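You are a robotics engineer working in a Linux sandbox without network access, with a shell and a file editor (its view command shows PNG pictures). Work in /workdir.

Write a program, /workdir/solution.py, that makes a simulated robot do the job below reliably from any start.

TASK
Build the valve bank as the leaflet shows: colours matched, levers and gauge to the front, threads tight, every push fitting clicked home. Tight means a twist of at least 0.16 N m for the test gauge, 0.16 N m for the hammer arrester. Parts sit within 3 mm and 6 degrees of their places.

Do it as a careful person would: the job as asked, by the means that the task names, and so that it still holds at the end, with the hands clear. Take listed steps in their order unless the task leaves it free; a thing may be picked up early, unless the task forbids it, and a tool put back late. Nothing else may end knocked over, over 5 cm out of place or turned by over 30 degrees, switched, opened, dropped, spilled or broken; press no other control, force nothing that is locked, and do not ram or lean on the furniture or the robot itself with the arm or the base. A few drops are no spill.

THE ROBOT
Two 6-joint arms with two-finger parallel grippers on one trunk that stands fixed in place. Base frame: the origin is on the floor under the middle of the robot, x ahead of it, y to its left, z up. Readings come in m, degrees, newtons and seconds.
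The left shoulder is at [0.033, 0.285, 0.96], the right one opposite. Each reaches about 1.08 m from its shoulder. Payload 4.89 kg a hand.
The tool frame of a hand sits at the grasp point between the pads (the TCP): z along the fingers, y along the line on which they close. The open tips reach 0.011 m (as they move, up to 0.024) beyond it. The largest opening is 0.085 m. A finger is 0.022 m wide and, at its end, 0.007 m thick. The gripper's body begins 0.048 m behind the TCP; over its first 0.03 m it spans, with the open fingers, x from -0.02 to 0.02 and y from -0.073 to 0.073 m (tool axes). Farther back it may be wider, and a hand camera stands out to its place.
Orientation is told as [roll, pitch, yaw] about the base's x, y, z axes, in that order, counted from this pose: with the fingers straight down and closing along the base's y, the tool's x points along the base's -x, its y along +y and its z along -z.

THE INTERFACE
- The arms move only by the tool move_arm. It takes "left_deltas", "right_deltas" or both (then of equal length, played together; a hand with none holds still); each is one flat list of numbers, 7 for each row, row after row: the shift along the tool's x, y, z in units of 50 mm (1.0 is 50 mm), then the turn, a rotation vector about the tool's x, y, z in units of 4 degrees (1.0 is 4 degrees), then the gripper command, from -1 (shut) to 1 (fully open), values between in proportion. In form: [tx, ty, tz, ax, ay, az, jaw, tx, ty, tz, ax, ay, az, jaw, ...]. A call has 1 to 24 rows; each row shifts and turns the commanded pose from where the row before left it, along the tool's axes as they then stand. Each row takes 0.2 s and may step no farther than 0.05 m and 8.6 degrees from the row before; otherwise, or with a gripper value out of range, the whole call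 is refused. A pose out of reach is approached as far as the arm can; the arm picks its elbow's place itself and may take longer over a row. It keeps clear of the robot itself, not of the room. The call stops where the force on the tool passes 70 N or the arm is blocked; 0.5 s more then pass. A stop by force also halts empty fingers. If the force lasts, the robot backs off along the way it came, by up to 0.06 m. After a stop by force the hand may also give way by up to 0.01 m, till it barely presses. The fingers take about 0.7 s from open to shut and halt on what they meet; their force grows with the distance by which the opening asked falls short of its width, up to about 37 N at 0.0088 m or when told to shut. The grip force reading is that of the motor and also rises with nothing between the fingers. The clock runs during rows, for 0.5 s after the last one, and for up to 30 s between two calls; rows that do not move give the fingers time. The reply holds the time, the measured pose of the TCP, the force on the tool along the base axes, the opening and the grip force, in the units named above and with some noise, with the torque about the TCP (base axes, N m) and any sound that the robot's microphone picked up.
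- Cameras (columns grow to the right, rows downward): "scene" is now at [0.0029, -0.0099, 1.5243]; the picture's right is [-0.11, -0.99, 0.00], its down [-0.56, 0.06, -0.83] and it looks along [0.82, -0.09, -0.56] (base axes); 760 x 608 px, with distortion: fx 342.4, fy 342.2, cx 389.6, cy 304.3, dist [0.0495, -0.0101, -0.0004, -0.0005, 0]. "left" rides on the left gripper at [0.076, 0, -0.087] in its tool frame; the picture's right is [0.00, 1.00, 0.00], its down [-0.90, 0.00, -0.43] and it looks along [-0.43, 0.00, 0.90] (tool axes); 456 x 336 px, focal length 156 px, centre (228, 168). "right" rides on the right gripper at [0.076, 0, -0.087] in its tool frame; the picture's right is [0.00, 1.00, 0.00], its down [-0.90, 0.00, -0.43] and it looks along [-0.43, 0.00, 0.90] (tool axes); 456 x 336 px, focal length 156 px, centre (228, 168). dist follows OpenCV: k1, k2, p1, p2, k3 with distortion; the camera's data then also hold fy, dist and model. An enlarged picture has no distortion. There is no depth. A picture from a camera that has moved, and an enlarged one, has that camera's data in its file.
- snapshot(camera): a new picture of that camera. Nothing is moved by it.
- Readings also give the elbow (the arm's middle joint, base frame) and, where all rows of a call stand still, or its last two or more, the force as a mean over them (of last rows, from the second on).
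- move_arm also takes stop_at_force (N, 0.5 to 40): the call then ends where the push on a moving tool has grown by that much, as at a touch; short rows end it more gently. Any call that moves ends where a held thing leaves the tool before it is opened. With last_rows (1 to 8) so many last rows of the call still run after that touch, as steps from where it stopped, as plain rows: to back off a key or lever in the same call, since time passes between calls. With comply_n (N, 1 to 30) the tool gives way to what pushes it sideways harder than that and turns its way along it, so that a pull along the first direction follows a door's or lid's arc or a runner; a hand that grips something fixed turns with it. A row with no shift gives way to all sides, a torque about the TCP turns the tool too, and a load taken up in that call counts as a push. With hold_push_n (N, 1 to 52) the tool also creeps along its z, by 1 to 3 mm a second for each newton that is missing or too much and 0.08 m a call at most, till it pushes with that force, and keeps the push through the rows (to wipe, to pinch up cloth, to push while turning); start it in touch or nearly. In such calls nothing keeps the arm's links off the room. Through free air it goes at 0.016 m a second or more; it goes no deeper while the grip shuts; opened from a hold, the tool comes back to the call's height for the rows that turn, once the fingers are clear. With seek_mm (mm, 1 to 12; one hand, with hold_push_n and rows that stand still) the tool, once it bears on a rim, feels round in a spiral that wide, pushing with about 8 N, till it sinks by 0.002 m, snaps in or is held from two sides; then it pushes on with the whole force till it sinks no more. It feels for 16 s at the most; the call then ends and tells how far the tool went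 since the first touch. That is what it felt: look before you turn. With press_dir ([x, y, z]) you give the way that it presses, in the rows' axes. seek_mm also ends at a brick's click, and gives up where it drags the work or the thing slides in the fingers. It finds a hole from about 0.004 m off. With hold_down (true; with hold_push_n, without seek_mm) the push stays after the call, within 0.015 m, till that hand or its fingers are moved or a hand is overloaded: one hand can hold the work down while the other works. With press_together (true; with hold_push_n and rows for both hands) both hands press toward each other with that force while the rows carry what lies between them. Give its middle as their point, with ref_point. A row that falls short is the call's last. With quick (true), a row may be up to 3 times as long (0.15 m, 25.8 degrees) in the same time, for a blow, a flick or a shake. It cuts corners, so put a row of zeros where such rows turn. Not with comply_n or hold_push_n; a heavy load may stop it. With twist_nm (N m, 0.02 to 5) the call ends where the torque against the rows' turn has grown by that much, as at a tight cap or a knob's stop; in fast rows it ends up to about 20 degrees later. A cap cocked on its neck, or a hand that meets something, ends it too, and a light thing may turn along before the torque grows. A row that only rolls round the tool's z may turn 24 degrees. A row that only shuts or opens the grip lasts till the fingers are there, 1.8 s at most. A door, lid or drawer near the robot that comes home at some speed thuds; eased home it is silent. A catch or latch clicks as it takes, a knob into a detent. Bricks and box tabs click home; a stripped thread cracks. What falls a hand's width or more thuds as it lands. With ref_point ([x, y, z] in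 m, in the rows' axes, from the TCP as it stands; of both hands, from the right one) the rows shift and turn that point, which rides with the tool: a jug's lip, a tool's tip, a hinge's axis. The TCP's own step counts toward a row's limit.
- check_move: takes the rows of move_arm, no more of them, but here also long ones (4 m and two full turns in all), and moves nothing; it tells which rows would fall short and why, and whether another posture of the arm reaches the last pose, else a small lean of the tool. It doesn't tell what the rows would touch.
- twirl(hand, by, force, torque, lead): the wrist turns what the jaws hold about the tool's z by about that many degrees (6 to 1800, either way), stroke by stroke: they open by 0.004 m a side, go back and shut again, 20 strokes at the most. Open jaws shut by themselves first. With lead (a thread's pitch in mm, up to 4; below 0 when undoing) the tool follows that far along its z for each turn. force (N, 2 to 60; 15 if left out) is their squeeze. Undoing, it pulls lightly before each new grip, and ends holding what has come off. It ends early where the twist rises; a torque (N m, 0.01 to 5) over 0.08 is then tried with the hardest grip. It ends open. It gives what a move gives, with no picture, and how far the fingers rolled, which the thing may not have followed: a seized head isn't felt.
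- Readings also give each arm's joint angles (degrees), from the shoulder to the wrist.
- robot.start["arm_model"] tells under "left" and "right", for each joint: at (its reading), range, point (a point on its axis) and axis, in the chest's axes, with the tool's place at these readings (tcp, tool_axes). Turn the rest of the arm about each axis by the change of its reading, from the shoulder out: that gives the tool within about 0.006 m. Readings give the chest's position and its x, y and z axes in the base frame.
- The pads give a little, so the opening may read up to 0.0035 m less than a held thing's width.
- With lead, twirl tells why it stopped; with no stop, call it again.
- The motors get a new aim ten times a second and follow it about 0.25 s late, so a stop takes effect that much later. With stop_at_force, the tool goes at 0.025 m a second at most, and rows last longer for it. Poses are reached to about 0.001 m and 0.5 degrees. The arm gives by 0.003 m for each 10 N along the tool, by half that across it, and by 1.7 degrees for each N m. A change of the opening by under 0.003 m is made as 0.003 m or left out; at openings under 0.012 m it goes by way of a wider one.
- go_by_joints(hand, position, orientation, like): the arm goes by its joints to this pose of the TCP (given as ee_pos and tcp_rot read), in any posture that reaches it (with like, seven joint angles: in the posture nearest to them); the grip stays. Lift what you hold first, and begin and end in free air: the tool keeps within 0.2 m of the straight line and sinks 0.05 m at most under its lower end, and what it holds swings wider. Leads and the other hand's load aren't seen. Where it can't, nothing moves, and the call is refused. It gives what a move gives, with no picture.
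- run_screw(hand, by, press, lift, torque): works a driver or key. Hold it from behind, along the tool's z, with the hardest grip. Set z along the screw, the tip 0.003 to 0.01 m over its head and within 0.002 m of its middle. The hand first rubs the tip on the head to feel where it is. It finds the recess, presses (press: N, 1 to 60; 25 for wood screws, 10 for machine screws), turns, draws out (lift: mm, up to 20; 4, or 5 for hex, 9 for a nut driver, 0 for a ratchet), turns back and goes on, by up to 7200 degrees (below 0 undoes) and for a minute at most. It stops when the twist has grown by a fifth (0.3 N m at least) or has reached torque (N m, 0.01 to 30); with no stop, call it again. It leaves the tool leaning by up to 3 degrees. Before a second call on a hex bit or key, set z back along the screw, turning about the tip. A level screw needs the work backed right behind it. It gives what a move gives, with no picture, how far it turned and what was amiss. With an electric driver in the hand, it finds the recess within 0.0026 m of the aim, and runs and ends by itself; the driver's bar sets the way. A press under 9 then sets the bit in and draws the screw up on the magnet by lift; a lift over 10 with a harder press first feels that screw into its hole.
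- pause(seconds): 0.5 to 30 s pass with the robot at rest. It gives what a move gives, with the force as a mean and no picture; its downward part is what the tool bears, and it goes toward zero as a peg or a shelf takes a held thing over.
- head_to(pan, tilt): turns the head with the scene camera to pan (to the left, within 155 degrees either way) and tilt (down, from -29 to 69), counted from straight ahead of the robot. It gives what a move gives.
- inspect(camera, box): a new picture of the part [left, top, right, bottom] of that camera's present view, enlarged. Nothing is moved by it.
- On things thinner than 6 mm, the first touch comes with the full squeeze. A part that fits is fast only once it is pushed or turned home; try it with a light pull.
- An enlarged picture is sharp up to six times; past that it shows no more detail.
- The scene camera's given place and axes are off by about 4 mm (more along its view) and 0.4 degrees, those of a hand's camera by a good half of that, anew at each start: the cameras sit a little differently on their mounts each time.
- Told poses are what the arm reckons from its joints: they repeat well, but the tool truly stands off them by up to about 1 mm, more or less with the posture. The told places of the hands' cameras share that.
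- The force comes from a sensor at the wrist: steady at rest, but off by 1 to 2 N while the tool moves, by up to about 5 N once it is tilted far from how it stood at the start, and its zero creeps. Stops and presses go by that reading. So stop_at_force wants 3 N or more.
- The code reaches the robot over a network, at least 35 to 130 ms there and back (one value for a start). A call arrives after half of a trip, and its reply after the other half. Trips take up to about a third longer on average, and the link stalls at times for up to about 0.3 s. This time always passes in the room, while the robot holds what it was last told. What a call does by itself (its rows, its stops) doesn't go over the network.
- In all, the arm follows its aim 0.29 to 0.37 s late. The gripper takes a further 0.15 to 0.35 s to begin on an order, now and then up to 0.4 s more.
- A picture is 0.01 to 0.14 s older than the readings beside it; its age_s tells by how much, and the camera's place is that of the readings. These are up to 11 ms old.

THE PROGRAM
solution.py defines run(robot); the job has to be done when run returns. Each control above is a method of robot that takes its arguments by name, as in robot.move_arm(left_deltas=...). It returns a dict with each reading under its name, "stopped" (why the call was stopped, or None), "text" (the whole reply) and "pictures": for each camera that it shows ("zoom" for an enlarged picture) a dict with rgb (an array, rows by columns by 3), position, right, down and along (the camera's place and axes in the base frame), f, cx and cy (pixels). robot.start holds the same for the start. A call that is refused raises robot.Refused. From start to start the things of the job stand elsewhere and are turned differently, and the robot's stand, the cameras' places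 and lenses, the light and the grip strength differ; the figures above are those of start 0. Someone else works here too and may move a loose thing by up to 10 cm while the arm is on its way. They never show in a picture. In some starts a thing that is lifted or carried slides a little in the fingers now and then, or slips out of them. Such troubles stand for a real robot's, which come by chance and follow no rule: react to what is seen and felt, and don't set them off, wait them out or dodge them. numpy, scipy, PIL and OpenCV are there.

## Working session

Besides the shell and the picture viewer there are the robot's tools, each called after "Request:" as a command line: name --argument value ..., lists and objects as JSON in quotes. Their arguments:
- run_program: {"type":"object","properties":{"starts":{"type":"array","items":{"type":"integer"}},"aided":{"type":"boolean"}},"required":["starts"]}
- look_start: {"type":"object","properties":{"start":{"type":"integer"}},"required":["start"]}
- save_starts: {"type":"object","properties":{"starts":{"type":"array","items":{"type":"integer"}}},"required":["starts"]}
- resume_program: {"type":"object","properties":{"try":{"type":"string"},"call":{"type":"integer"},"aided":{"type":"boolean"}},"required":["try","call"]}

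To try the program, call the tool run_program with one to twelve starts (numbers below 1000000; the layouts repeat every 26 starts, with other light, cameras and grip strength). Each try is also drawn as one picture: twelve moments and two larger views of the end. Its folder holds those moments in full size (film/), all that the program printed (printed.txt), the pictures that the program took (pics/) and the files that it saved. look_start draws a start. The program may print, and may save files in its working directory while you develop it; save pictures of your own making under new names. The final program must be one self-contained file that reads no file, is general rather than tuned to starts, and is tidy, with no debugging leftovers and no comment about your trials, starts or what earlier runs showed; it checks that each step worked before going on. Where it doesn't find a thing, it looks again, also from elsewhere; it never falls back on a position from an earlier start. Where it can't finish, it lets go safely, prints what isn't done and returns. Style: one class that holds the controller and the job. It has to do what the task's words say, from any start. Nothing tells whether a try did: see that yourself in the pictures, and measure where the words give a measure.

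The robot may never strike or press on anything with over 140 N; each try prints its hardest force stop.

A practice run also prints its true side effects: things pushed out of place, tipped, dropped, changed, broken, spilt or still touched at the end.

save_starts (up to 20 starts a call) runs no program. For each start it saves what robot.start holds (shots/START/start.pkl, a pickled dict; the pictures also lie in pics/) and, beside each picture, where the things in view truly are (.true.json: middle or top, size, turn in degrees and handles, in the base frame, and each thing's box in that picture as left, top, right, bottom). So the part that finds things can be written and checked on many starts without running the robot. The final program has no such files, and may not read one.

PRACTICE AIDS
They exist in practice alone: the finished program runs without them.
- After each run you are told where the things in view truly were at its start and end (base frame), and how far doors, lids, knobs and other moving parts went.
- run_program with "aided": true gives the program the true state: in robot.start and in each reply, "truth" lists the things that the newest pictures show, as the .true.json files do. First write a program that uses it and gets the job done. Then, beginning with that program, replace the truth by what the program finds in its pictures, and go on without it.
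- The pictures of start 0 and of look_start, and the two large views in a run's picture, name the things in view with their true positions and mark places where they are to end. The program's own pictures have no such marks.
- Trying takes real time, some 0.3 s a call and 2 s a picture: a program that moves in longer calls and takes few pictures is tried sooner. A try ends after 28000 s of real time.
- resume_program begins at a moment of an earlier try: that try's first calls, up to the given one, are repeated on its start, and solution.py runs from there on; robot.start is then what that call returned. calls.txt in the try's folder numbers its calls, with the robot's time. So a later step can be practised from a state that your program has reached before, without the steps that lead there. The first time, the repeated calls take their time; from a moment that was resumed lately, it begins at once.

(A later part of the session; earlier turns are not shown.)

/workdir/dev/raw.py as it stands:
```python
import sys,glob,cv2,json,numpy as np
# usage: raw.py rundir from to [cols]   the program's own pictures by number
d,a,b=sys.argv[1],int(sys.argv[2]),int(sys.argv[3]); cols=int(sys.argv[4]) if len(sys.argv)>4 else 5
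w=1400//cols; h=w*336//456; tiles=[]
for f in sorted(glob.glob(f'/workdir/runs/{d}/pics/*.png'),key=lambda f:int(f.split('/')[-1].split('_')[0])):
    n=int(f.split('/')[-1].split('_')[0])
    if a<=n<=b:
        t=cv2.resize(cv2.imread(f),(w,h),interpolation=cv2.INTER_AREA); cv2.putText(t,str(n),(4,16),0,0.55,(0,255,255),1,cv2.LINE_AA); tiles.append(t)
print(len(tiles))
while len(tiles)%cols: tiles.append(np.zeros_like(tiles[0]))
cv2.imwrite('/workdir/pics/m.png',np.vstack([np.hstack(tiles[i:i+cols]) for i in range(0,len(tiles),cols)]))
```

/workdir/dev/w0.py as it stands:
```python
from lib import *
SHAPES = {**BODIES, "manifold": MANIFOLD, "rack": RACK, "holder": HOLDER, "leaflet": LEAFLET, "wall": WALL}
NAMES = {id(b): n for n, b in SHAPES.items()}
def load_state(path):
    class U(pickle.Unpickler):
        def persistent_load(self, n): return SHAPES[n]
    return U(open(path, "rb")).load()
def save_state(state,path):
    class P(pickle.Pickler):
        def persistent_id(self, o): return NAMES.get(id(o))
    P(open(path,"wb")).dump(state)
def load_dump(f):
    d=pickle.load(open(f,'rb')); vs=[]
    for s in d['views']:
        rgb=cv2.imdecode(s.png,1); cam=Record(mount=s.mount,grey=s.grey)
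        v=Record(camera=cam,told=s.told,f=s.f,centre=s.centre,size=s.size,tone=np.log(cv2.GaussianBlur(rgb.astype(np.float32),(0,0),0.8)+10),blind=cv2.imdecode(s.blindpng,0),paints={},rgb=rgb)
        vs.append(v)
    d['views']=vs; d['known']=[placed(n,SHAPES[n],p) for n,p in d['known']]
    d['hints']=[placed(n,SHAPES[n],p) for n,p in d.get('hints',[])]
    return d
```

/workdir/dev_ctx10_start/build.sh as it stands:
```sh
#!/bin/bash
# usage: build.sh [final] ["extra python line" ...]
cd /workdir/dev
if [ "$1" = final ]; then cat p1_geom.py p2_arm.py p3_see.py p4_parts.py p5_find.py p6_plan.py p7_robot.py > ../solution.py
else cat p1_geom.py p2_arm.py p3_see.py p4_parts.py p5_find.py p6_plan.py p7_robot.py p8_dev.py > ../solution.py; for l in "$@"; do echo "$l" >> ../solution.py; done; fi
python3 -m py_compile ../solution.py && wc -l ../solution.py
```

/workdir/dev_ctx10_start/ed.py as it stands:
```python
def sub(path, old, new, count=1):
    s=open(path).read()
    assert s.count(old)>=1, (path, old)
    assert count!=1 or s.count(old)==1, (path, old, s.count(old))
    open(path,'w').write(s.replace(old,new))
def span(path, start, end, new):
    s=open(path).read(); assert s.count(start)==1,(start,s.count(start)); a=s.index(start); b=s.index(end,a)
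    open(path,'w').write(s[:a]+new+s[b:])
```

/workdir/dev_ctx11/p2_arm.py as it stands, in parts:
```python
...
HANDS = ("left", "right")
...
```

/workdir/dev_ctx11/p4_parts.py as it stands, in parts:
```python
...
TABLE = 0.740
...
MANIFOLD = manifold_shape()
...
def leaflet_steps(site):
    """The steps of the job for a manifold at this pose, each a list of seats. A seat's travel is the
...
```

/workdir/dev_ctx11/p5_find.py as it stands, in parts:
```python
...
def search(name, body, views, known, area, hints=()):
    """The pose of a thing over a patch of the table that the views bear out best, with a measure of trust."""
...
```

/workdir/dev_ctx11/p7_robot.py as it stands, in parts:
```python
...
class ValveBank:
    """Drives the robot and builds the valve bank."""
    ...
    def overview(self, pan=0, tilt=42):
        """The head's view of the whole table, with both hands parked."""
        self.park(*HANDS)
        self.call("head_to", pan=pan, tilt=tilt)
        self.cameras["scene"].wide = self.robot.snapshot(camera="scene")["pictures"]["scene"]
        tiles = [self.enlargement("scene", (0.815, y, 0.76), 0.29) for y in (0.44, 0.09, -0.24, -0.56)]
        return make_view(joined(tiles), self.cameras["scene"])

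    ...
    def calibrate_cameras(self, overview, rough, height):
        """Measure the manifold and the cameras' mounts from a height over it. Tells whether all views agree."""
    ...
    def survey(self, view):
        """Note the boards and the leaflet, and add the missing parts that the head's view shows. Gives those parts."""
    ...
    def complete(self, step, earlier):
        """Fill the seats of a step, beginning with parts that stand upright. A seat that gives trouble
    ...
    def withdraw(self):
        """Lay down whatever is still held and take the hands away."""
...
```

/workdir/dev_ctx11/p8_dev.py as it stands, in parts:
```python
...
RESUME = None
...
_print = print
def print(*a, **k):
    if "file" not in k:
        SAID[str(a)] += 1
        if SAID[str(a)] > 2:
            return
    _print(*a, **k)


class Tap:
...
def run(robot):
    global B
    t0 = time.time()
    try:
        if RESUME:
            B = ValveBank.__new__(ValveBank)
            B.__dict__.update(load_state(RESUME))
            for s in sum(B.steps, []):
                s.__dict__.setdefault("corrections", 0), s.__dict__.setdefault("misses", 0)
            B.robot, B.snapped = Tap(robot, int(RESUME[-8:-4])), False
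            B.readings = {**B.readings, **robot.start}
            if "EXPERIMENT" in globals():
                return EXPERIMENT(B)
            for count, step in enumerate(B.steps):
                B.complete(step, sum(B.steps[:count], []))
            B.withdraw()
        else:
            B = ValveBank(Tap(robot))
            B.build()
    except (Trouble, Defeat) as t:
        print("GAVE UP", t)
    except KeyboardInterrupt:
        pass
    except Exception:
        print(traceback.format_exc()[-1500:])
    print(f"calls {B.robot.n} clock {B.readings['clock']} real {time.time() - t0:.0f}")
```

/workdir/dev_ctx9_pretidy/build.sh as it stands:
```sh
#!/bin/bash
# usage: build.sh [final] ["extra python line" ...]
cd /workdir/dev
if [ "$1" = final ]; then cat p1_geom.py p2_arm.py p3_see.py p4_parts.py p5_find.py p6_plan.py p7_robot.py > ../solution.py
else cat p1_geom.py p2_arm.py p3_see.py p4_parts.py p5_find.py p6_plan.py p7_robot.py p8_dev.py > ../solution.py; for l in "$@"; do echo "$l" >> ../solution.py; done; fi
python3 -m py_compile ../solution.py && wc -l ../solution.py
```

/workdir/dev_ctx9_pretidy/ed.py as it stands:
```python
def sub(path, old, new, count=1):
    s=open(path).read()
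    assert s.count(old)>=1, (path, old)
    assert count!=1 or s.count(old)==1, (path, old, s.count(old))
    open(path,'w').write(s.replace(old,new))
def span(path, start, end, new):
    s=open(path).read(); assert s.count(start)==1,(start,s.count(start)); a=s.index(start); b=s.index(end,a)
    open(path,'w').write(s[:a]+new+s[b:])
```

Request:
run_program --starts '[192,193,194,195,196,197,198,199,200,201,202,203]'

```text
start 192: the program ran to its end; ended at 1204 s after 682 calls; force stops 0; side effects: none; picture: runs/049_start192/film.png
truly, at the start (base frame, m): collet cover middle [0.716, -0.21, 0.747], turned 70.0 degrees; collet cover middle [0.695, -0.419, 0.747], turned 55.0 degrees; collet cover middle [0.899, -0.279, 0.747], turned 137.0 degrees; collet cover middle [0.682, -0.358, 0.747], turned -147.0 degrees; red handled valve middle [0.915, 0.162, 0.782], turned -91.0 degrees; red line tube middle [0.851, 0.262, 0.791], turned -91.0 degrees; end stop middle [0.75, -0.549, 0.753], turned -68.0 degrees; blue handled valve middle [0.745, 0.166, 0.766], turned 61.0 degrees; blue line tube middle [0.991, 0.261, 0.791], turned -91.0 degrees; end stop middle [0.81, -0.6, 0.753], turned -38.0 degrees; green handled valve middle [0.985, 0.161, 0.782], turned -91.0 degrees; green line tube middle [0.781, 0.263, 0.791], turned -91.0 degrees; end stop middle [0.769, -0.36, 0.753], turned -146.0 degrees; yellow handled valve middle [0.836, 0.157, 0.782], turned 115.0 degrees; yellow line tube middle [0.921, 0.262, 0.791], turned -91.0 degrees; end stop middle [0.689, -0.27, 0.753], turned 47.0 degrees
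truly, at the end (base frame, m): collet cover middle [0.82, -0.08, 0.857], turned 99.0 degrees; collet cover middle [0.82, -0.02, 0.857], turned 115.0 degrees; collet cover middle [0.821, -0.14, 0.857], turned 135.0 degrees; collet cover middle [0.82, -0.2, 0.857], turned -106.0 degrees; red handled valve middle [0.815, -0.02, 0.822], turned -90.0 degrees; red line tube middle [0.82, -0.02, 0.87], turned -102.0 degrees; end stop middle [0.82, -0.02, 0.903], turned -29.0 degrees; blue handled valve middle [0.815, -0.08, 0.822], turned -89.0 degrees; blue line tube middle [0.82, -0.08, 0.87], turned -122.0 degrees; end stop middle [0.82, -0.14, 0.903], turned 1.0 degrees; green handled valve middle [0.815, -0.14, 0.822], turned -90.0 degrees; green line tube middle [0.82, -0.14, 0.87], turned -124.0 degrees; end stop middle [0.82, -0.08, 0.903], turned -119.0 degrees; yellow handled valve middle [0.815, -0.2, 0.822], turned -89.0 degrees; yellow line tube middle [0.82, -0.2, 0.87], turned -115.0 degrees; end stop middle [0.82, -0.2, 0.903], turned 48.0 degrees
The valve bank is built.

start 193: the program ran to its end; ended at 1319 s after 631 calls; force stops 0; side effects: none; picture: runs/049_start193/film.png
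truly, at the start (base frame, m): collet cover middle [0.799, -0.335, 0.747], turned -8.0 degrees; collet cover middle [0.667, -0.525, 0.747], turned 93.0 degrees; collet cover middle [0.739, -0.328, 0.747], turned -45.0 degrees; collet cover middle [0.924, -0.113, 0.747], turned -54.0 degrees; red handled valve middle [0.9, 0.308, 0.782], turned -85.0 degrees; red line tube middle [0.827, 0.402, 0.791], turned -85.0 degrees; end stop middle [0.997, -0.322, 0.753], turned 114.0 degrees; blue handled valve middle [0.755, 0.27, 0.766], turned 8.0 degrees; blue line tube middle [0.967, 0.414, 0.791], turned -85.0 degrees; end stop middle [0.724, -0.031, 0.753], turned 56.0 degrees; green handled valve middle [0.97, 0.314, 0.782], turned -85.0 degrees; green line tube middle [0.758, 0.396, 0.791], turned -85.0 degrees; end stop middle [0.947, -0.443, 0.753], turned -163.0 degrees; yellow handled valve middle [0.831, 0.302, 0.782], turned -85.0 degrees; yellow line tube middle [0.897, 0.408, 0.791], turned -85.0 degrees; end stop middle [0.665, -0.082, 0.753], turned -178.0 degrees
truly, at the end (base frame, m): collet cover middle [0.799, -0.335, 0.747], turned -8.0 degrees; collet cover middle [0.667, -0.525, 0.747], turned 93.0 degrees; collet cover middle [0.739, -0.328, 0.747], turned -45.0 degrees; red handled valve middle [0.815, 0.08, 0.822], turned -90.0 degrees; red line tube middle [0.827, 0.402, 0.791], turned -85.0 degrees; end stop middle [0.997, -0.322, 0.753], turned 114.0 degrees; blue handled valve middle [0.815, 0.02, 0.822], turned -90.0 degrees; blue line tube middle [0.967, 0.414, 0.791], turned -85.0 degrees; end stop middle [0.724, -0.031, 0.753], turned 56.0 degrees; green handled valve middle [0.864, 0.191, 0.761], turned -91.0 degrees; green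 line tube middle [0.758, 0.396, 0.791], turned -85.0 degrees; end stop middle [0.947, -0.443, 0.753], turned -163.0 degrees; yellow handled valve middle [0.815, -0.1, 0.822], turned -90.0 degrees; yellow line tube middle [0.897, 0.408, 0.791], turned -85.0 degrees; end stop middle [0.665, -0.082, 0.753], turned -178.0 degrees; test gauge middle [0.82, 0.152, 0.822], turned -90.0 degrees
Trying again, as the green valve slipped out of the fingers.
Trying again, as the green valve was not found.
Trying again, as the green valve was not found.
Giving up, as the green valve was not found.
Not done: green valve, red tube, blue tube, green tube, yellow tube, cover, cover, cover, cover, stop, stop, stop, stop.

start 194: the program ran to its end; ended at 1273 s after 720 calls; force stops 0; side effects: none; picture: runs/049_start194/film.png
truly, at the start (base frame, m): collet cover middle [0.94, -0.013, 0.747], turned -8.0 degrees; collet cover middle [0.721, -0.126, 0.747], turned 33.0 degrees; collet cover middle [0.969, -0.207, 0.747], turned -3.0 degrees; collet cover middle [0.677, 0.013, 0.747], turned 50.0 degrees; red handled valve middle [0.857, 0.253, 0.782], turned -96.0 degrees; red line tube middle [0.803, 0.359, 0.791], turned -96.0 degrees; end stop middle [0.658, -0.119, 0.753], turned 125.0 degrees; blue handled valve middle [0.701, 0.291, 0.766], turned 103.0 degrees; blue line tube middle [0.942, 0.345, 0.791], turned -96.0 degrees; end stop middle [0.67, -0.239, 0.753], turned -44.0 degrees; green handled valve middle [0.927, 0.246, 0.782], turned -96.0 degrees; green line tube middle [0.733, 0.366, 0.791], turned -96.0 degrees; end stop middle [0.777, -0.375, 0.753], turned 0.0 degrees; yellow handled valve middle [0.788, 0.26, 0.782], turned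 -96.0 degrees; yellow line tube middle [0.872, 0.352, 0.791], turned -96.0 degrees; end stop middle [0.951, -0.418, 0.753], turned -133.0 degrees
truly, at the end (base frame, m): collet cover middle [0.82, -0.101, 0.857], turned -32.0 degrees; collet cover middle [0.82, 0.08, 0.857], turned 30.0 degrees; collet cover middle [0.82, -0.04, 0.857], turned 34.0 degrees; collet cover middle [0.82, 0.021, 0.857], turned 85.0 degrees; red handled valve middle [0.815, 0.08, 0.822], turned -90.0 degrees; red line tube middle [0.82, 0.08, 0.87], turned -122.0 degrees; end stop middle [0.82, -0.1, 0.903], turned 121.0 degrees; blue handled valve middle [0.815, 0.02, 0.822], turned -90.0 degrees; blue line tube middle [0.82, 0.02, 0.87], turned -130.0 degrees; end stop middle [0.82, 0.08, 0.903], turned -26.0 degrees; green handled valve middle [0.815, -0.04, 0.822], turned -90.0 degrees; green line tube middle [0.82, -0.04, 0.87], turned -136.0 degrees; end stop middle [0.82, 0.02, 0.903], turned 21.0 degrees; yellow handled valve middle [0.815, -0.1, 0.822], turned -90.0 degrees; yellow line tube middle [0.82, -0.1, 0.87], turned -136.0 degrees; end stop middle [0.82, -0.04, 0.903], turned -113.0 degrees
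Trying again, as the arrester slipped out of the fingers.
Trying again, as the blue tube slipped out of the fingers.
The valve bank is built.

start 195: the program ran to its end; ended at 1230 s after 682 calls; force stops 0; side effects: none; picture: runs/049_start195/film.png
truly, at the start (base frame, m): collet cover middle [0.666, -0.121, 0.747], turned 22.0 degrees; collet cover middle [0.667, -0.227, 0.747], turned 81.0 degrees; collet cover middle [0.73, -0.257, 0.747], turned -102.0 degrees; collet cover middle [0.892, -0.5, 0.747], turned -33.0 degrees; red handled valve middle [0.916, 0.379, 0.766], turned -73.0 degrees; red line tube middle [0.881, 0.467, 0.791], turned -105.0 degrees; end stop middle [0.909, -0.066, 0.753], turned 71.0 degrees; blue handled valve middle [0.633, 0.326, 0.752], turned -104.0 degrees; blue line tube middle [1.016, 0.43, 0.791], turned -105.0 degrees; end stop middle [0.752, -0.321, 0.753], turned 157.0 degrees; green handled valve middle [0.984, 0.335, 0.782], turned -105.0 degrees; green line tube middle [0.814, 0.486, 0.791], turned -105.0 degrees; end stop middle [0.791, -0.385, 0.753], turned -33.0 degrees; yellow handled valve middle [0.85, 0.372, 0.782], turned -105.0 degrees; yellow line tube middle [0.949, 0.449, 0.791], turned -105.0 degrees; end stop middle [0.696, -0.514, 0.753], turned 57.0 degrees
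truly, at the end (base frame, m): collet cover middle [0.821, 0.13, 0.857], turned 9.0 degrees; collet cover middle [0.82, -0.05, 0.857], turned 107.0 degrees; collet cover middle [0.82, 0.01, 0.857], turned -63.0 degrees; collet cover middle [0.821, 0.07, 0.857], turned 29.0 degrees; red handled valve middle [0.815, 0.13, 0.822], turned -90.0 degrees; red line tube middle [0.82, 0.13, 0.87], turned -137.0 degrees; end stop middle [0.82, 0.01, 0.903], turned 19.0 degrees; blue handled valve middle [0.815, 0.07, 0.822], turned -90.0 degrees; blue line tube middle [0.82, 0.07, 0.87], turned -122.0 degrees; end stop middle [0.82, -0.05, 0.903], turned 179.0 degrees; green handled valve middle [0.815, 0.01, 0.822], turned -91.0 degrees; green line tube middle [0.82, 0.01, 0.87], turned -135.0 degrees; end stop middle [0.82, 0.13, 0.903], turned -1.0 degrees; yellow handled valve middle [0.815, -0.05, 0.822], turned -90.0 degrees; yellow line tube middle [0.82, -0.05, 0.87], turned -149.0 degrees; end stop middle [0.82, 0.07, 0.903], turned 112.0 degrees
The valve bank is built.

start 196: the program ran to its end; ended at 1143 s after 664 calls; force stops 0; side effects: none; picture: runs/049_start196/film.png
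truly, at the start (base frame, m): collet cover middle [0.976, -0.348, 0.747], turned 88.0 degrees; collet cover middle [0.939, -0.227, 0.747], turned 85.0 degrees; collet cover middle [0.806, -0.58, 0.747], turned 16.0 degrees; collet cover middle [0.732, -0.508, 0.747], turned 47.0 degrees; red handled valve middle [0.855, 0.22, 0.782], turned -82.0 degrees; red line tube middle [0.778, 0.311, 0.791], turned -82.0 degrees; end stop middle [0.795, -0.424, 0.753], turned -165.0 degrees; blue handled valve middle [0.663, 0.19, 0.752], turned 7.0 degrees; blue line tube middle [0.917, 0.329, 0.791], turned -82.0 degrees; end stop middle [0.908, -0.29, 0.753], turned 15.0 degrees; green handled valve middle [0.925, 0.23, 0.782], turned -82.0 degrees; green line tube middle [0.709, 0.301, 0.791], turned -82.0 degrees; end stop middle [1.051, -0.345, 0.753], turned 113.0 degrees; yellow handled valve middle [0.786, 0.211, 0.782], turned -82.0 degrees; yellow line tube middle [0.847, 0.32, 0.791], turned -82.0 degrees; end stop middle [0.928, -0.604, 0.753], turned -153.0 degrees
truly, at the end (base frame, m): collet cover middle [0.821, -0.02, 0.857], turned 132.0 degrees; collet cover middle [0.82, -0.14, 0.857], turned 84.0 degrees; collet cover middle [0.821, -0.08, 0.857], turned 79.0 degrees; collet cover middle [0.82, -0.2, 0.857], turned 102.0 degrees; red handled valve middle [0.815, -0.02, 0.822], turned -90.0 degrees; red line tube middle [0.82, -0.02, 0.87], turned -100.0 degrees; end stop middle [0.82, -0.14, 0.903], turned -137.0 degrees; blue handled valve middle [0.815, -0.08, 0.822], turned -90.0 degrees; blue line tube middle [0.82, -0.08, 0.87], turned -119.0 degrees; end stop middle [0.82, -0.08, 0.903], turned 9.0 degrees; green handled valve middle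 [0.815, -0.14, 0.822], turned -90.0 degrees; green line tube middle [0.82, -0.14, 0.87], turned -106.0 degrees; end stop middle [0.82, -0.2, 0.903], turned 113.0 degrees; yellow handled valve middle [0.815, -0.2, 0.822], turned -90.0 degrees; yellow line tube middle [0.82, -0.2, 0.87], turned -117.0 degrees; end stop middle [0.82, -0.02, 0.903], turned -116.0 degrees
The valve bank is built.

start 197: the program ran to its end; ended at 1325 s after 710 calls; force stops 0; side effects: none; picture: runs/049_start197/film.png
truly, at the start (base frame, m): collet cover middle [0.719, -0.155, 0.747], turned -70.0 degrees; collet cover middle [1.06, -0.084, 0.747], turned -141.0 degrees; collet cover middle [0.736, -0.502, 0.747], turned -169.0 degrees; collet cover middle [0.651, -0.256, 0.747], turned 40.0 degrees; red handled valve middle [0.793, 0.349, 0.767], turned -24.0 degrees; red line tube middle [0.753, 0.446, 0.791], turned -92.0 degrees; end stop middle [0.794, -0.488, 0.753], turned 15.0 degrees; blue handled valve middle [0.656, 0.372, 0.766], turned 121.0 degrees; blue line tube middle [0.893, 0.441, 0.791], turned -92.0 degrees; end stop middle [0.708, -0.283, 0.753], turned -167.0 degrees; green handled valve middle [0.864, 0.339, 0.766], turned -51.0 degrees; green line tube middle [0.683, 0.449, 0.791], turned -92.0 degrees; end stop middle [0.734, -0.339, 0.753], turned 93.0 degrees; yellow handled valve middle [0.745, 0.346, 0.782], turned -92.0 degrees; yellow line tube middle [0.823, 0.444, 0.791], turned -92.0 degrees; end stop middle [0.97, -0.414, 0.753], turned 126.0 degrees
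truly, at the end (base frame, m): collet cover middle [0.82, 0.07, 0.857], turned -60.0 degrees; collet cover middle [0.82, -0.05, 0.857], turned -177.0 degrees; collet cover middle [0.82, 0.01, 0.857], turned -101.0 degrees; collet cover middle [0.819, 0.13, 0.857], turned 55.0 degrees; red handled valve middle [0.815, 0.13, 0.822], turned -90.0 degrees; red line tube middle [0.82, 0.13, 0.87], turned -121.0 degrees; end stop middle [0.82, 0.01, 0.903], turned 48.0 degrees; blue handled valve middle [0.815, 0.07, 0.822], turned -90.0 degrees; blue line tube middle [0.82, 0.07, 0.87], turned -122.0 degrees; end stop middle [0.82, -0.05, 0.903], turned -154.0 degrees; green handled valve middle [0.815, 0.01, 0.822], turned -90.0 degrees; green line tube middle [0.82, 0.01, 0.87], turned -128.0 degrees; end stop middle [0.82, 0.07, 0.903], turned 128.0 degrees; yellow handled valve middle [0.815, -0.05, 0.822], turned -90.0 degrees; yellow line tube middle [0.82, -0.05, 0.87], turned -137.0 degrees; end stop middle [0.82, 0.13, 0.903], turned 165.0 degrees
Trying again, as the fingers met something at the red valve.
The valve bank is built.

start 198: the program ran to its end; ended at 1231 s after 675 calls; force stops 0; side effects: none; picture: runs/049_start198/film.png
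truly, at the start (base frame, m): collet cover middle [0.711, 0.103, 0.747], turned -100.0 degrees; collet cover middle [0.685, -0.433, 0.747], turned 110.0 degrees; collet cover middle [0.721, -0.067, 0.747], turned 1.0 degrees; collet cover middle [0.934, 0.006, 0.747], turned -163.0 degrees; red handled valve middle [0.841, 0.305, 0.782], turned -81.0 degrees; red line tube middle [0.762, 0.394, 0.791], turned -81.0 degrees; end stop middle [1.097, -0.326, 0.753], turned 158.0 degrees; blue handled valve middle [0.654, 0.271, 0.755], turned -161.0 degrees; blue line tube middle [0.9, 0.416, 0.791], turned -81.0 degrees; end stop middle [0.686, -0.128, 0.753], turned -161.0 degrees; green handled valve middle [0.908, 0.352, 0.766], turned 76.0 degrees; green line tube middle [0.693, 0.384, 0.791], turned -81.0 degrees; end stop middle [0.716, -0.377, 0.753], turned -140.0 degrees; yellow handled valve middle [0.772, 0.295, 0.782], turned -81.0 degrees; yellow line tube middle [0.831, 0.405, 0.791], turned -81.0 degrees; end stop middle [1.035, -0.48, 0.753], turned -156.0 degrees
truly, at the end (base frame, m): collet cover middle [0.821, 0.079, 0.857], turned -109.0 degrees; collet cover middle [0.82, -0.1, 0.857], turned 131.0 degrees; collet cover middle [0.82, 0.02, 0.857], turned 23.0 degrees; collet cover middle [0.82, -0.041, 0.857], turned -165.0 degrees; red handled valve middle [0.815, 0.08, 0.822], turned -90.0 degrees; red line tube middle [0.82, 0.08, 0.87], turned -125.0 degrees; end stop middle [0.82, -0.1, 0.903], turned 137.0 degrees; blue handled valve middle [0.815, 0.02, 0.822], turned -90.0 degrees; blue line tube middle [0.82, 0.02, 0.87], turned -100.0 degrees; end stop middle [0.82, 0.08, 0.903], turned -149.0 degrees; green handled valve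 middle [0.815, -0.04, 0.822], turned -90.0 degrees; green line tube middle [0.82, -0.04, 0.87], turned -111.0 degrees; end stop middle [0.82, -0.04, 0.903], turned -119.0 degrees; yellow handled valve middle [0.815, -0.1, 0.822], turned -90.0 degrees; yellow line tube middle [0.82, -0.1, 0.87], turned -126.0 degrees; end stop middle [0.82, 0.02, 0.903], turned -132.0 degrees
The valve bank is built.

start 199: the program ran to its end; ended at 1253 s after 688 calls; force stops 0; side effects: none; picture: runs/049_start199/film.png
truly, at the start (base frame, m): collet cover middle [0.67, -0.043, 0.747], turned -43.0 degrees; collet cover middle [0.753, -0.494, 0.747], turned 148.0 degrees; collet cover middle [0.762, -0.565, 0.747], turned 72.0 degrees; collet cover middle [0.839, -0.351, 0.747], turned -153.0 degrees; red handled valve middle [0.844, 0.251, 0.782], turned -98.0 degrees; red line tube middle [0.793, 0.359, 0.791], turned -98.0 degrees; end stop middle [0.711, -0.213, 0.753], turned -45.0 degrees; blue handled valve middle [0.705, 0.27, 0.782], turned -98.0 degrees; blue line tube middle [0.932, 0.34, 0.791], turned -98.0 degrees; end stop middle [0.738, -0.349, 0.753], turned -22.0 degrees; green handled valve middle [0.913, 0.242, 0.782], turned -98.0 degrees; green line tube middle [0.724, 0.368, 0.791], turned -98.0 degrees; end stop middle [0.705, -0.267, 0.753], turned -8.0 degrees; yellow handled valve middle [0.774, 0.261, 0.782], turned -98.0 degrees; yellow line tube middle [0.862, 0.35, 0.791], turned -98.0 degrees; end stop middle [0.68, -0.514, 0.753], turned 89.0 degrees
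truly, at the end (base frame, m): collet cover middle [0.82, 0.03, 0.857], turned -53.0 degrees; collet cover middle [0.821, -0.09, 0.857], turned -161.0 degrees; collet cover middle [0.82, -0.03, 0.857], turned 133.0 degrees; collet cover middle [0.82, -0.151, 0.857], turned -124.0 degrees; red handled valve middle [0.815, 0.03, 0.822], turned -90.0 degrees; red line tube middle [0.82, 0.03, 0.87], turned -119.0 degrees; end stop middle [0.82, -0.09, 0.903], turned -114.0 degrees; blue handled valve middle [0.815, -0.03, 0.822], turned -90.0 degrees; blue line tube middle [0.82, -0.03, 0.87], turned -120.0 degrees; end stop middle [0.82, -0.03, 0.903], turned -4.0 degrees; green handled valve middle [0.815, -0.09, 0.822], turned -90.0 degrees; green line tube middle [0.82, -0.09, 0.87], turned -128.0 degrees; end stop middle [0.82, -0.15, 0.903], turned 2.0 degrees; yellow handled valve middle [0.815, -0.15, 0.822], turned -90.0 degrees; yellow line tube middle [0.82, -0.15, 0.87], turned -137.0 degrees; end stop middle [0.82, 0.03, 0.903], turned 125.0 degrees
Trying again, as the red valve slipped out of the fingers.
Trying again, as the cover is no longer where it was.
Trying again, as the stop slipped out of the fingers.
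The valve bank is built.

start 200: the program ran to its end; ended at 4101 s after 1684 calls; force stops 0; side effects: mf cover0 on the floor; picture: runs/049_start200/film.png
truly, at the start (base frame, m): collet cover middle [0.639, -0.451, 0.747], turned 112.0 degrees; collet cover middle [0.898, -0.237, 0.747], turned -153.0 degrees; collet cover middle [0.988, -0.038, 0.747], turned 22.0 degrees; collet cover middle [0.683, -0.223, 0.747], turned -175.0 degrees; red handled valve middle [0.871, 0.287, 0.782], turned -104.0 degrees; red line tube middle [0.833, 0.4, 0.791], turned -104.0 degrees; end stop middle [0.931, -0.473, 0.753], turned -50.0 degrees; blue handled valve middle [0.735, 0.322, 0.782], turned -104.0 degrees; blue line tube middle [0.968, 0.365, 0.791], turned -104.0 degrees; end stop middle [0.677, -0.115, 0.753], turned 101.0 degrees; green handled valve middle [0.939, 0.27, 0.782], turned -104.0 degrees; green line tube middle [0.765, 0.418, 0.791], turned -104.0 degrees; end stop middle [0.762, -0.531, 0.753], turned 133.0 degrees; yellow handled valve middle [0.803, 0.305, 0.782], turned -104.0 degrees; yellow line tube middle [0.901, 0.383, 0.791], turned -104.0 degrees; end stop middle [0.75, -0.447, 0.753], turned 177.0 degrees
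truly, at the end (base frame, m): collet cover middle [0.82, 0.02, 0.857], turned -110.0 degrees; collet cover middle [0.82, -0.04, 0.857], turned 50.0 degrees; collet cover middle [0.821, 0.08, 0.857], turned -169.0 degrees; red handled valve middle [0.815, 0.08, 0.822], turned -90.0 degrees; red line tube middle [0.82, 0.08, 0.87], turned -132.0 degrees; end stop middle [0.931, -0.473, 0.753], turned -50.0 degrees; blue handled valve middle [0.815, 0.02, 0.822], turned -90.0 degrees; blue line tube middle [0.82, 0.02, 0.87], turned -119.0 degrees; end stop middle [0.677, -0.115, 0.753], turned 101.0 degrees; green handled valve middle [0.815, -0.04, 0.822], turned -90.0 degrees; green line tube middle [0.82, -0.04, 0.87], turned -135.0 degrees; end stop middle [0.762, -0.531, 0.753], turned 133.0 degrees; yellow handled valve middle [0.815, -0.1, 0.822], turned -90.0 degrees; yellow line tube middle [0.819, -0.1, 0.87], turned 103.0 degrees; end stop middle [0.75, -0.447, 0.753], turned 177.0 degrees; test gauge middle [0.82, 0.152, 0.822], turned -90.0 degrees
ng again, as the cover is no longer where it was.
Trying again, as the cover is no longer where it was.
Trying again, as the cover is no longer where it was.
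Trying again, as the cover is no longer where it was.
Trying again, as the cover is no longer where it was.
Trying again, as the cover is no longer where it was.
Trying again, as the cover is no longer where it was.
Trying again, as the cover is no longer where it was.
Trying again, as the cover is no longer where it was.
Trying again, as the cover is no longer where it was.
Trying again, as the cover is no longer where it was.
Trying again, as the cover is no longer where it was.
Trying again, as the cover is no longer where it was.
Trying again, as the cover is no longer where it was.
Trying again, as the cover is no longer where it was.
Trying again, as the cover is no longer where it was.
Trying again, as the cover is no longer where it was.
Trying again, as the cover is no longer where it was.
Trying again, as the cover is no longer where it was.
Trying again, as the cover is no longer where it was.
Trying again, as the cover is no longer where it was.
Trying again, as the cover is no longer where it was.
Trying again, as the cover is no longer where it was.
Trying again, as the cover is no longer where it was.
Trying again, as the cover is no longer where it was.
Trying again, as the cover is no longer where it was.
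Trying again, as the cover is no longer where it was.
Trying again, as the cover is no longer where it was.
Trying again, as the cover was not found.
Trying again, as the cover is no longer where it was.
Trying again, as the cover is no longer where it was.
Trying again, as the cover is no longer where it was.
Trying again, as the cover is no longer where it was.
Trying again, as the cover is no longer where it was.
Trying again, as the cover is no longer where it was.
Trying again, as the cover is no longer where it was.
Trying again, as the cover is no longer where it was.
Trying again, as the cover is no longer where it was.
Trying again, as the cover is no longer where it was.
Trying again, as the cover is no longer where it was.
Trying again, as the cover is no longer where it was.
Trying again, as the cover is no longer where it was.
Trying again, as the cover is no longer where it was.
Trying again, as the cover is no longer where it was.
Trying again, as the cover is no longer where it was.
Giving up, as the cover could not be fitted.
Not done: cover, stop, stop, stop, stop.

start 201: the program ran to its end; ended at 1161 s after 648 calls; force stops 0; side effects: none; picture: runs/049_start201/film.png
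truly, at the start (base frame, m): collet cover middle [0.722, 0.003, 0.747], turned -141.0 degrees; collet cover middle [0.717, -0.153, 0.747], turned -85.0 degrees; collet cover middle [0.67, -0.535, 0.747], turned 168.0 degrees; collet cover middle [1.004, -0.224, 0.747], turned 135.0 degrees; red handled valve middle [0.829, 0.304, 0.782], turned -98.0 degrees; red line tube middle [0.779, 0.412, 0.791], turned -98.0 degrees; end stop middle [0.727, -0.084, 0.753], turned 173.0 degrees; blue handled valve middle [0.631, 0.357, 0.752], turned 60.0 degrees; blue line tube middle [0.918, 0.393, 0.791], turned -98.0 degrees; end stop middle [0.735, -0.355, 0.753], turned 25.0 degrees; green handled valve middle [0.899, 0.294, 0.782], turned -98.0 degrees; green line tube middle [0.709, 0.421, 0.791], turned -98.0 degrees; end stop middle [0.659, -0.16, 0.753], turned -160.0 degrees; yellow handled valve middle [0.76, 0.314, 0.782], turned -98.0 degrees; yellow line tube middle [0.848, 0.402, 0.791], turned -98.0 degrees; end stop middle [0.793, -0.387, 0.753], turned -128.0 degrees
truly, at the end (base frame, m): collet cover middle [0.821, 0.08, 0.857], turned -141.0 degrees; collet cover middle [0.821, -0.04, 0.857], turned -71.0 degrees; collet cover middle [0.82, -0.1, 0.857], turned -134.0 degrees; collet cover middle [0.82, 0.02, 0.857], turned -170.0 degrees; red handled valve middle [0.815, 0.08, 0.822], turned -90.0 degrees; red line tube middle [0.82, 0.08, 0.87], turned -126.0 degrees; end stop middle [0.82, 0.02, 0.903], turned -170.0 degrees; blue handled valve middle [0.815, 0.02, 0.822], turned -90.0 degrees; blue line tube middle [0.82, 0.02, 0.87], turned -124.0 degrees; end stop middle [0.82, 0.08, 0.903], turned 56.0 degrees; green handled valve middle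 [0.815, -0.04, 0.822], turned -90.0 degrees; green line tube middle [0.82, -0.04, 0.87], turned -135.0 degrees; end stop middle [0.82, -0.04, 0.903], turned -161.0 degrees; yellow handled valve middle [0.815, -0.1, 0.822], turned -90.0 degrees; yellow line tube middle [0.82, -0.1, 0.87], turned -139.0 degrees; end stop middle [0.82, -0.1, 0.903], turned -98.0 degrees
The valve bank is built.

start 202: the program ran to its end; ended at 1201 s after 684 calls; force stops 0; side effects: none; picture: runs/049_start202/film.png
truly, at the start (base frame, m): collet cover middle [0.792, -0.299, 0.747], turned 54.0 degrees; collet cover middle [0.709, -0.205, 0.747], turned 176.0 degrees; collet cover middle [0.709, -0.023, 0.747], turned -48.0 degrees; collet cover middle [0.89, -0.18, 0.747], turned 27.0 degrees; red handled valve middle [0.904, 0.322, 0.782], turned -79.0 degrees; red line tube middle [0.822, 0.408, 0.791], turned -79.0 degrees; end stop middle [0.656, -0.099, 0.753], turned -47.0 degrees; blue handled valve middle [0.709, 0.266, 0.752], turned -150.0 degrees; blue line tube middle [0.959, 0.434, 0.791], turned -79.0 degrees; end stop middle [0.65, -0.033, 0.753], turned 138.0 degrees; green handled valve middle [0.973, 0.335, 0.782], turned -79.0 degrees; green line tube middle [0.753, 0.395, 0.791], turned -79.0 degrees; end stop middle [0.848, -0.506, 0.753], turned -1.0 degrees; yellow handled valve middle [0.835, 0.309, 0.782], turned -79.0 degrees; yellow line tube middle [0.891, 0.421, 0.791], turned -79.0 degrees; end stop middle [0.655, -0.159, 0.753], turned -168.0 degrees
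truly, at the end (base frame, m): collet cover middle [0.82, -0.041, 0.857], turned 92.0 degrees; collet cover middle [0.82, 0.02, 0.857], turned -146.0 degrees; collet cover middle [0.82, 0.08, 0.857], turned -49.0 degrees; collet cover middle [0.821, -0.1, 0.857], turned 20.0 degrees; red handled valve middle [0.815, 0.08, 0.822], turned -90.0 degrees; red line tube middle [0.82, 0.08, 0.87], turned -101.0 degrees; end stop middle [0.82, -0.1, 0.903], turned -48.0 degrees; blue handled valve middle [0.815, 0.02, 0.822], turned -90.0 degrees; blue line tube middle [0.82, 0.02, 0.87], turned -96.0 degrees; end stop middle [0.82, -0.04, 0.903], turned 136.0 degrees; green handled valve middle [0.815, -0.04, 0.822], turned -90.0 degrees; green line tube middle [0.82, -0.04, 0.87], turned -110.0 degrees; end stop middle [0.82, 0.08, 0.903], turned 37.0 degrees; yellow handled valve middle [0.815, -0.1, 0.822], turned -90.0 degrees; yellow line tube middle [0.82, -0.1, 0.87], turned -115.0 degrees; end stop middle [0.82, 0.02, 0.903], turned -156.0 degrees
The valve bank is built.

start 203: the program ran to its end; ended at 1163 s after 707 calls; force stops 0; side effects: none; picture: runs/049_start203/film.png
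truly, at the start (base frame, m): collet cover middle [0.936, -0.369, 0.747], turned -33.0 degrees; collet cover middle [0.857, -0.507, 0.747], turned -42.0 degrees; collet cover middle [0.648, -0.337, 0.747], turned 156.0 degrees; collet cover middle [0.921, -0.218, 0.747], turned -30.0 degrees; red handled valve middle [0.84, 0.313, 0.782], turned -99.0 degrees; red line tube middle [0.791, 0.422, 0.791], turned -99.0 degrees; end stop middle [0.746, -0.369, 0.753], turned -64.0 degrees; blue handled valve middle [0.644, 0.368, 0.752], turned 145.0 degrees; blue line tube middle [0.93, 0.401, 0.791], turned -99.0 degrees; end stop middle [0.711, -0.123, 0.753], turned -6.0 degrees; green handled valve middle [0.909, 0.303, 0.782], turned -99.0 degrees; green line tube middle [0.722, 0.432, 0.791], turned -99.0 degrees; end stop middle [1.001, -0.363, 0.753], turned 138.0 degrees; yellow handled valve middle [0.771, 0.324, 0.782], turned -99.0 degrees; yellow line tube middle [0.86, 0.411, 0.791], turned -99.0 degrees; end stop middle [0.702, -0.261, 0.753], turned 74.0 degrees
truly, at the end (base frame, m): collet cover middle [0.82, 0.02, 0.857], turned 25.0 degrees; collet cover middle [0.82, -0.04, 0.857], turned 29.0 degrees; collet cover middle [0.82, 0.079, 0.857], turned -147.0 degrees; collet cover middle [0.82, -0.101, 0.857], turned -12.0 degrees; red handled valve middle [0.815, 0.08, 0.822], turned -90.0 degrees; red line tube middle [0.82, 0.08, 0.87], turned -127.0 degrees; end stop middle [0.82, 0.08, 0.903], turned -21.0 degrees; blue handled valve middle [0.815, 0.02, 0.822], turned -90.0 degrees; blue line tube middle [0.82, 0.02, 0.87], turned -125.0 degrees; end stop middle [0.82, -0.04, 0.903], turned 2.0 degrees; green handled valve middle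 [0.815, -0.04, 0.822], turned -90.0 degrees; green line tube middle [0.82, -0.04, 0.87], turned -136.0 degrees; end stop middle [0.82, -0.1, 0.903], turned 162.0 degrees; yellow handled valve middle [0.815, -0.1, 0.822], turned -90.0 degrees; yellow line tube middle [0.82, -0.1, 0.87], turned -138.0 degrees; end stop middle [0.82, 0.02, 0.903], turned 82.0 degrees
Trying again, as the red tube slipped out of the fingers.
Trying again, as the fingers did not shut properly on the cover.
The valve bank is built.
```

```bash
cd /workdir/runs; uniq -c 049_start200/printed.txt | head -12; ls 049_start200/pics/*.png | wc -l; grep -n -v "move_arm\|inspect" 049_start200/calls.txt | head -20 | tr '\n' ';'; echo; grep -n -v "move_arm\|inspect" 049_start193/calls.txt | head -20 | tr '\n' ';'
```

```text
      2 Trying again, as the arrester slipped out of the fingers.
      1 Trying again, as the yellow tube slipped out of the fingers.
      2 Trying again, as the cover was not found.
     42 Trying again, as the cover is no longer where it was.
      1 Trying again, as the cover was not found.
     16 Trying again, as the cover is no longer where it was.
      1 Giving up, as the cover could not be fitted.
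      1 Not done: cover, stop, stop, stop, stop.
686
3:3 6.5 s head_to;4:4 6.5 s snapshot;129:129 295.8 s pause;131:131 301.0 s head_to;132:132 301.1 s snapshot;152:152 337.1 s pause;154:154 342.3 s head_to;155:155 342.4 s snapshot;515:515 953.2 s pause;517:517 958.4 s head_to;518:518 958.5 s snapshot;566:566 1054.6 s head_to;567:567 1054.7 s snapshot;665:665 1266.7 s head_to;666:666 1266.8 s snapshot;684:684 1307.2 s head_to;685:685 1307.3 s snapshot;703:703 1347.7 s head_to;704:704 1347.8 s snapshot;722:722 1387.3 s head_to;
3:3 6.6 s head_to;4:4 6.7 s snapshot;256:256 472.7 s pause;332:332 600.5 s head_to;333:333 600.6 s snapshot;432:432 841.4 s head_to;433:433 841.5 s snapshot;532:532 1081.8 s head_to;533:533 1081.9 s snapshot;
```

View /workdir/runs/049_start193/film.png

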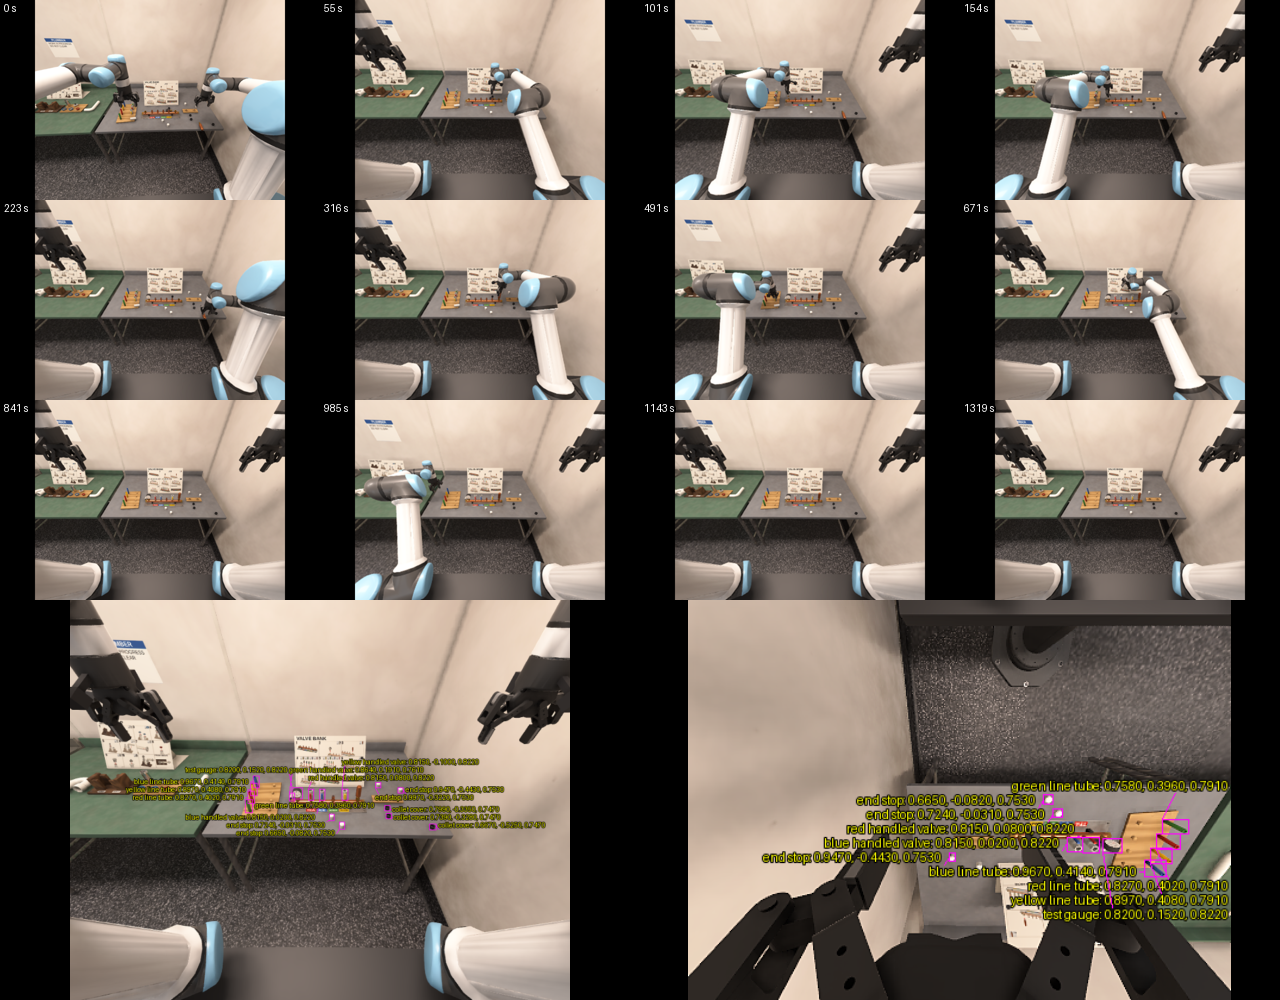

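```bash
cd /workdir/dev; python3 raw.py 049_start193 333 366 4
```

```text
4
```

View /workdir/pics/m.png

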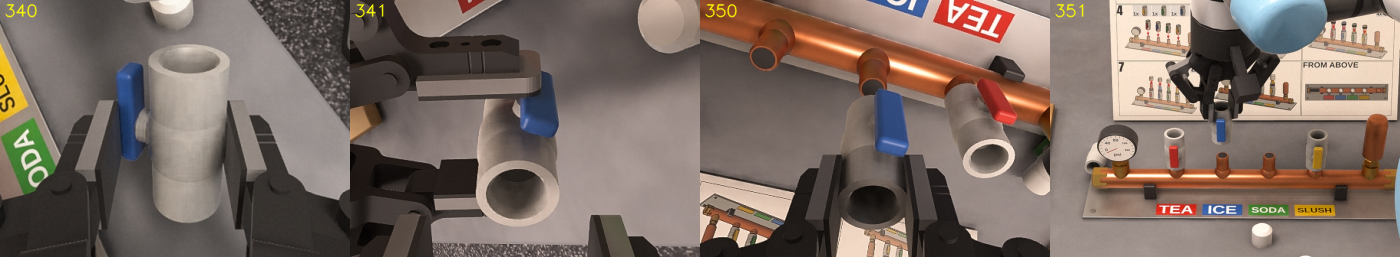

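```bash
cd /workdir/dev; cat > /tmp/e.py <<'E'
from ed import *
sub('p8_dev.py','''        if RESUME:
            B = ValveBank.__new__''','''        if "REBUILD" in globals():
            tap = Tap(robot)
            tap.start = {**robot.pause(seconds=0.5), "pictures": {c: robot.snapshot(camera=c)["pictures"][c] for c in ("scene", *HANDS)}}
            B = ValveBank(tap)
            ov = B.overview()
            rough = search("manifold", MANIFOLD, [ov], [], np.array([(x, y, TABLE) for x in (0.6, 1.1) for y in (-0.6, 0.6)]))
            _print(B.calibrate_cameras(ov, rough.pose, 0.22), B.site[:3, 3])
            B.steps = leaflet_steps(B.site)
            for s, c in zip(sum(B.steps, []), REBUILD):
                if c == "x":
                    s.state, s.fast = "done", True
            B.survey(ov)
            for count, step in enumerate(B.steps):
                B.complete(step, sum(B.steps[:count], []))
            B.withdraw()
        elif RESUME:
            B = ValveBank.__new__''')
E
./py /tmp/e.py; sed -n 328,334p /workdir/runs/049_start193/calls.txt; ./build.sh 'REBUILD="xxxx.x"' 'ONLY="tube"' '
@hook("find_missing")
def _(f, self, *names):
    if self.vain_searches: raise KeyboardInterrupt
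    f(self, *names)'
```

```text
328 593.0 s move_arm
329 593.1 s inspect
330 593.1 s inspect
331 599.5 s move_arm
332 600.5 s head_to
333 600.6 s snapshot
334 600.6 s inspect
2423 ../solution.py
```

Request:
resume_program --try "049_start193" --call 332

```text
start 193: the program ran to its end; ended at 850 s after 112 calls; force stops 0; side effects: none; picture: runs/050_start193/film.png
truly, at the start (base frame, m): collet cover middle [0.799, -0.335, 0.747], turned -8.0 degrees; collet cover middle [0.667, -0.525, 0.747], turned 93.0 degrees; collet cover middle [0.739, -0.328, 0.747], turned -45.0 degrees; collet cover middle [0.924, -0.113, 0.747], turned -54.0 degrees; red handled valve middle [0.9, 0.308, 0.782], turned -85.0 degrees; red line tube middle [0.827, 0.402, 0.791], turned -85.0 degrees; end stop middle [0.997, -0.322, 0.753], turned 114.0 degrees; blue handled valve middle [0.755, 0.27, 0.766], turned 8.0 degrees; blue line tube middle [0.967, 0.414, 0.791], turned -85.0 degrees; end stop middle [0.724, -0.031, 0.753], turned 56.0 degrees; green handled valve middle [0.97, 0.314, 0.782], turned -85.0 degrees; green line tube middle [0.758, 0.396, 0.791], turned -85.0 degrees; end stop middle [0.947, -0.443, 0.753], turned -163.0 degrees; yellow handled valve middle [0.831, 0.302, 0.782], turned -85.0 degrees; yellow line tube middle [0.897, 0.408, 0.791], turned -85.0 degrees; end stop middle [0.665, -0.082, 0.753], turned -178.0 degrees
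truly, at the end (base frame, m): collet cover middle [0.799, -0.335, 0.747], turned -8.0 degrees; collet cover middle [0.667, -0.525, 0.747], turned 93.0 degrees; collet cover middle [0.739, -0.328, 0.747], turned -45.0 degrees; collet cover middle [0.924, -0.113, 0.747], turned -54.0 degrees; red handled valve middle [0.815, 0.08, 0.822], turned -90.0 degrees; red line tube middle [0.827, 0.402, 0.791], turned -85.0 degrees; end stop middle [0.997, -0.322, 0.753], turned 114.0 degrees; blue handled valve middle [0.815, 0.02, 0.822], turned -90.0 degrees; blue line tube middle [0.967, 0.414, 0.791], turned -85.0 degrees; end stop middle [0.724, -0.031, 0.753], turned 56.0 degrees; green handled valve middle [0.864, 0.191, 0.761], turned -91.0 degrees; green line tube middle [0.758, 0.396, 0.791], turned -85.0 degrees; end stop middle [0.947, -0.443, 0.753], turned -163.0 degrees; yellow handled valve middle [0.815, -0.1, 0.822], turned -90.0 degrees; yellow line tube middle [0.897, 0.408, 0.791], turned -85.0 degrees; end stop middle [0.665, -0.082, 0.753], turned -178.0 degrees
True [ 0.82 -0.01  0.74]
Trying again, as the green valve was not found.
calls 108 clock 849.6 real 273
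```

```bash
cd /workdir/dev; grep -v register /workdir/runs/050_start193/log.txt | cut -c1-170 | sed -n '1,16p'; cat > w15.py <<'E'
from w0 import *
import glob
spot=np.array(eval(sys.argv[2])); tiles=[]
for f in sorted(glob.glob(f'/workdir/runs/{sys.argv[1]}/dbg/*_find.pkl')):
    d=load_dump(f)
    if len(d['views'])==2 and np.linalg.norm(d['area'].mean(0)[:2]-spot[:2])<0.13:
        print(f[-13:],d['area'].mean(0).round(2))
        tiles+=[v.rgb[:,:,::-1] for v in d['views']]
tiles=tiles[:8]
while len(tiles)%4: tiles.append(tiles[0]*0)
cv2.imwrite('/workdir/pics/m.png',np.vstack([np.hstack(tiles[i:i+4]) for i in range(0,len(tiles),4)]))
E
./py w15.py 050_start193 '(0.864,0.191,0.761)'
```

```text
[  15  617.2]  calibrate [819.44  -9.32 739.98] [0.6  0.67 0.66 0.71 0.56 0.67]
[  15  617.2]  calibrate [819.44  -9.29 739.98] [0.57 0.65 0.64 0.69 0.53 0.64 0.65]
[  15  617.2]  found (5s of 13) [cover@[665, -524, 747]t0 tr1.56, cover@[797, -334, 747]t0 tr1.55, cover@[738, -327, 747]t0 tr1.51, blue tube@[969, 414, 791]t0 tr1.43, gr
[  15  617.2]  fetch green valve@[814, -39, 822]t0
[  15  617.2]    find_missing green valve
[  23  639.1]      found (1s of 2) []
[  23  639.1]      examine [0.881, 0.324, 0.76] 0.115
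[  27  649.5]        found (6s of 4) [yellow tube@[898, 408, 791]t0 tr1.05, red tube@[828, 404, 792]t2 tr0.83]
[  27  649.5]      examine [0.881, 0.49, 0.76] 0.115
[  31  662.6]        found (11s of 4) [red tube@[828, 398, 792]t2 tr1.19, yellow tube@[897, 408, 791]t0 tr1.05]
[  31  662.6]      examine [0.721, 0.324, 0.76] 0.115
[  35  680.1]        found (7s of 3) [green tube@[758, 396, 792]t0 tr1.10, cover@[710, 394, 762]t101 tr0.75]
[  35  680.1]      examine [1.041, 0.323, 0.76] 0.115
[  39  694.1]        found (0s of 1) []
[  39  694.1]      examine [0.88, 0.157, 0.76] 0.115
[  43  701.2]        found (1s of 1) []
0043_find.pkl [0.88 0.16 0.74]
```

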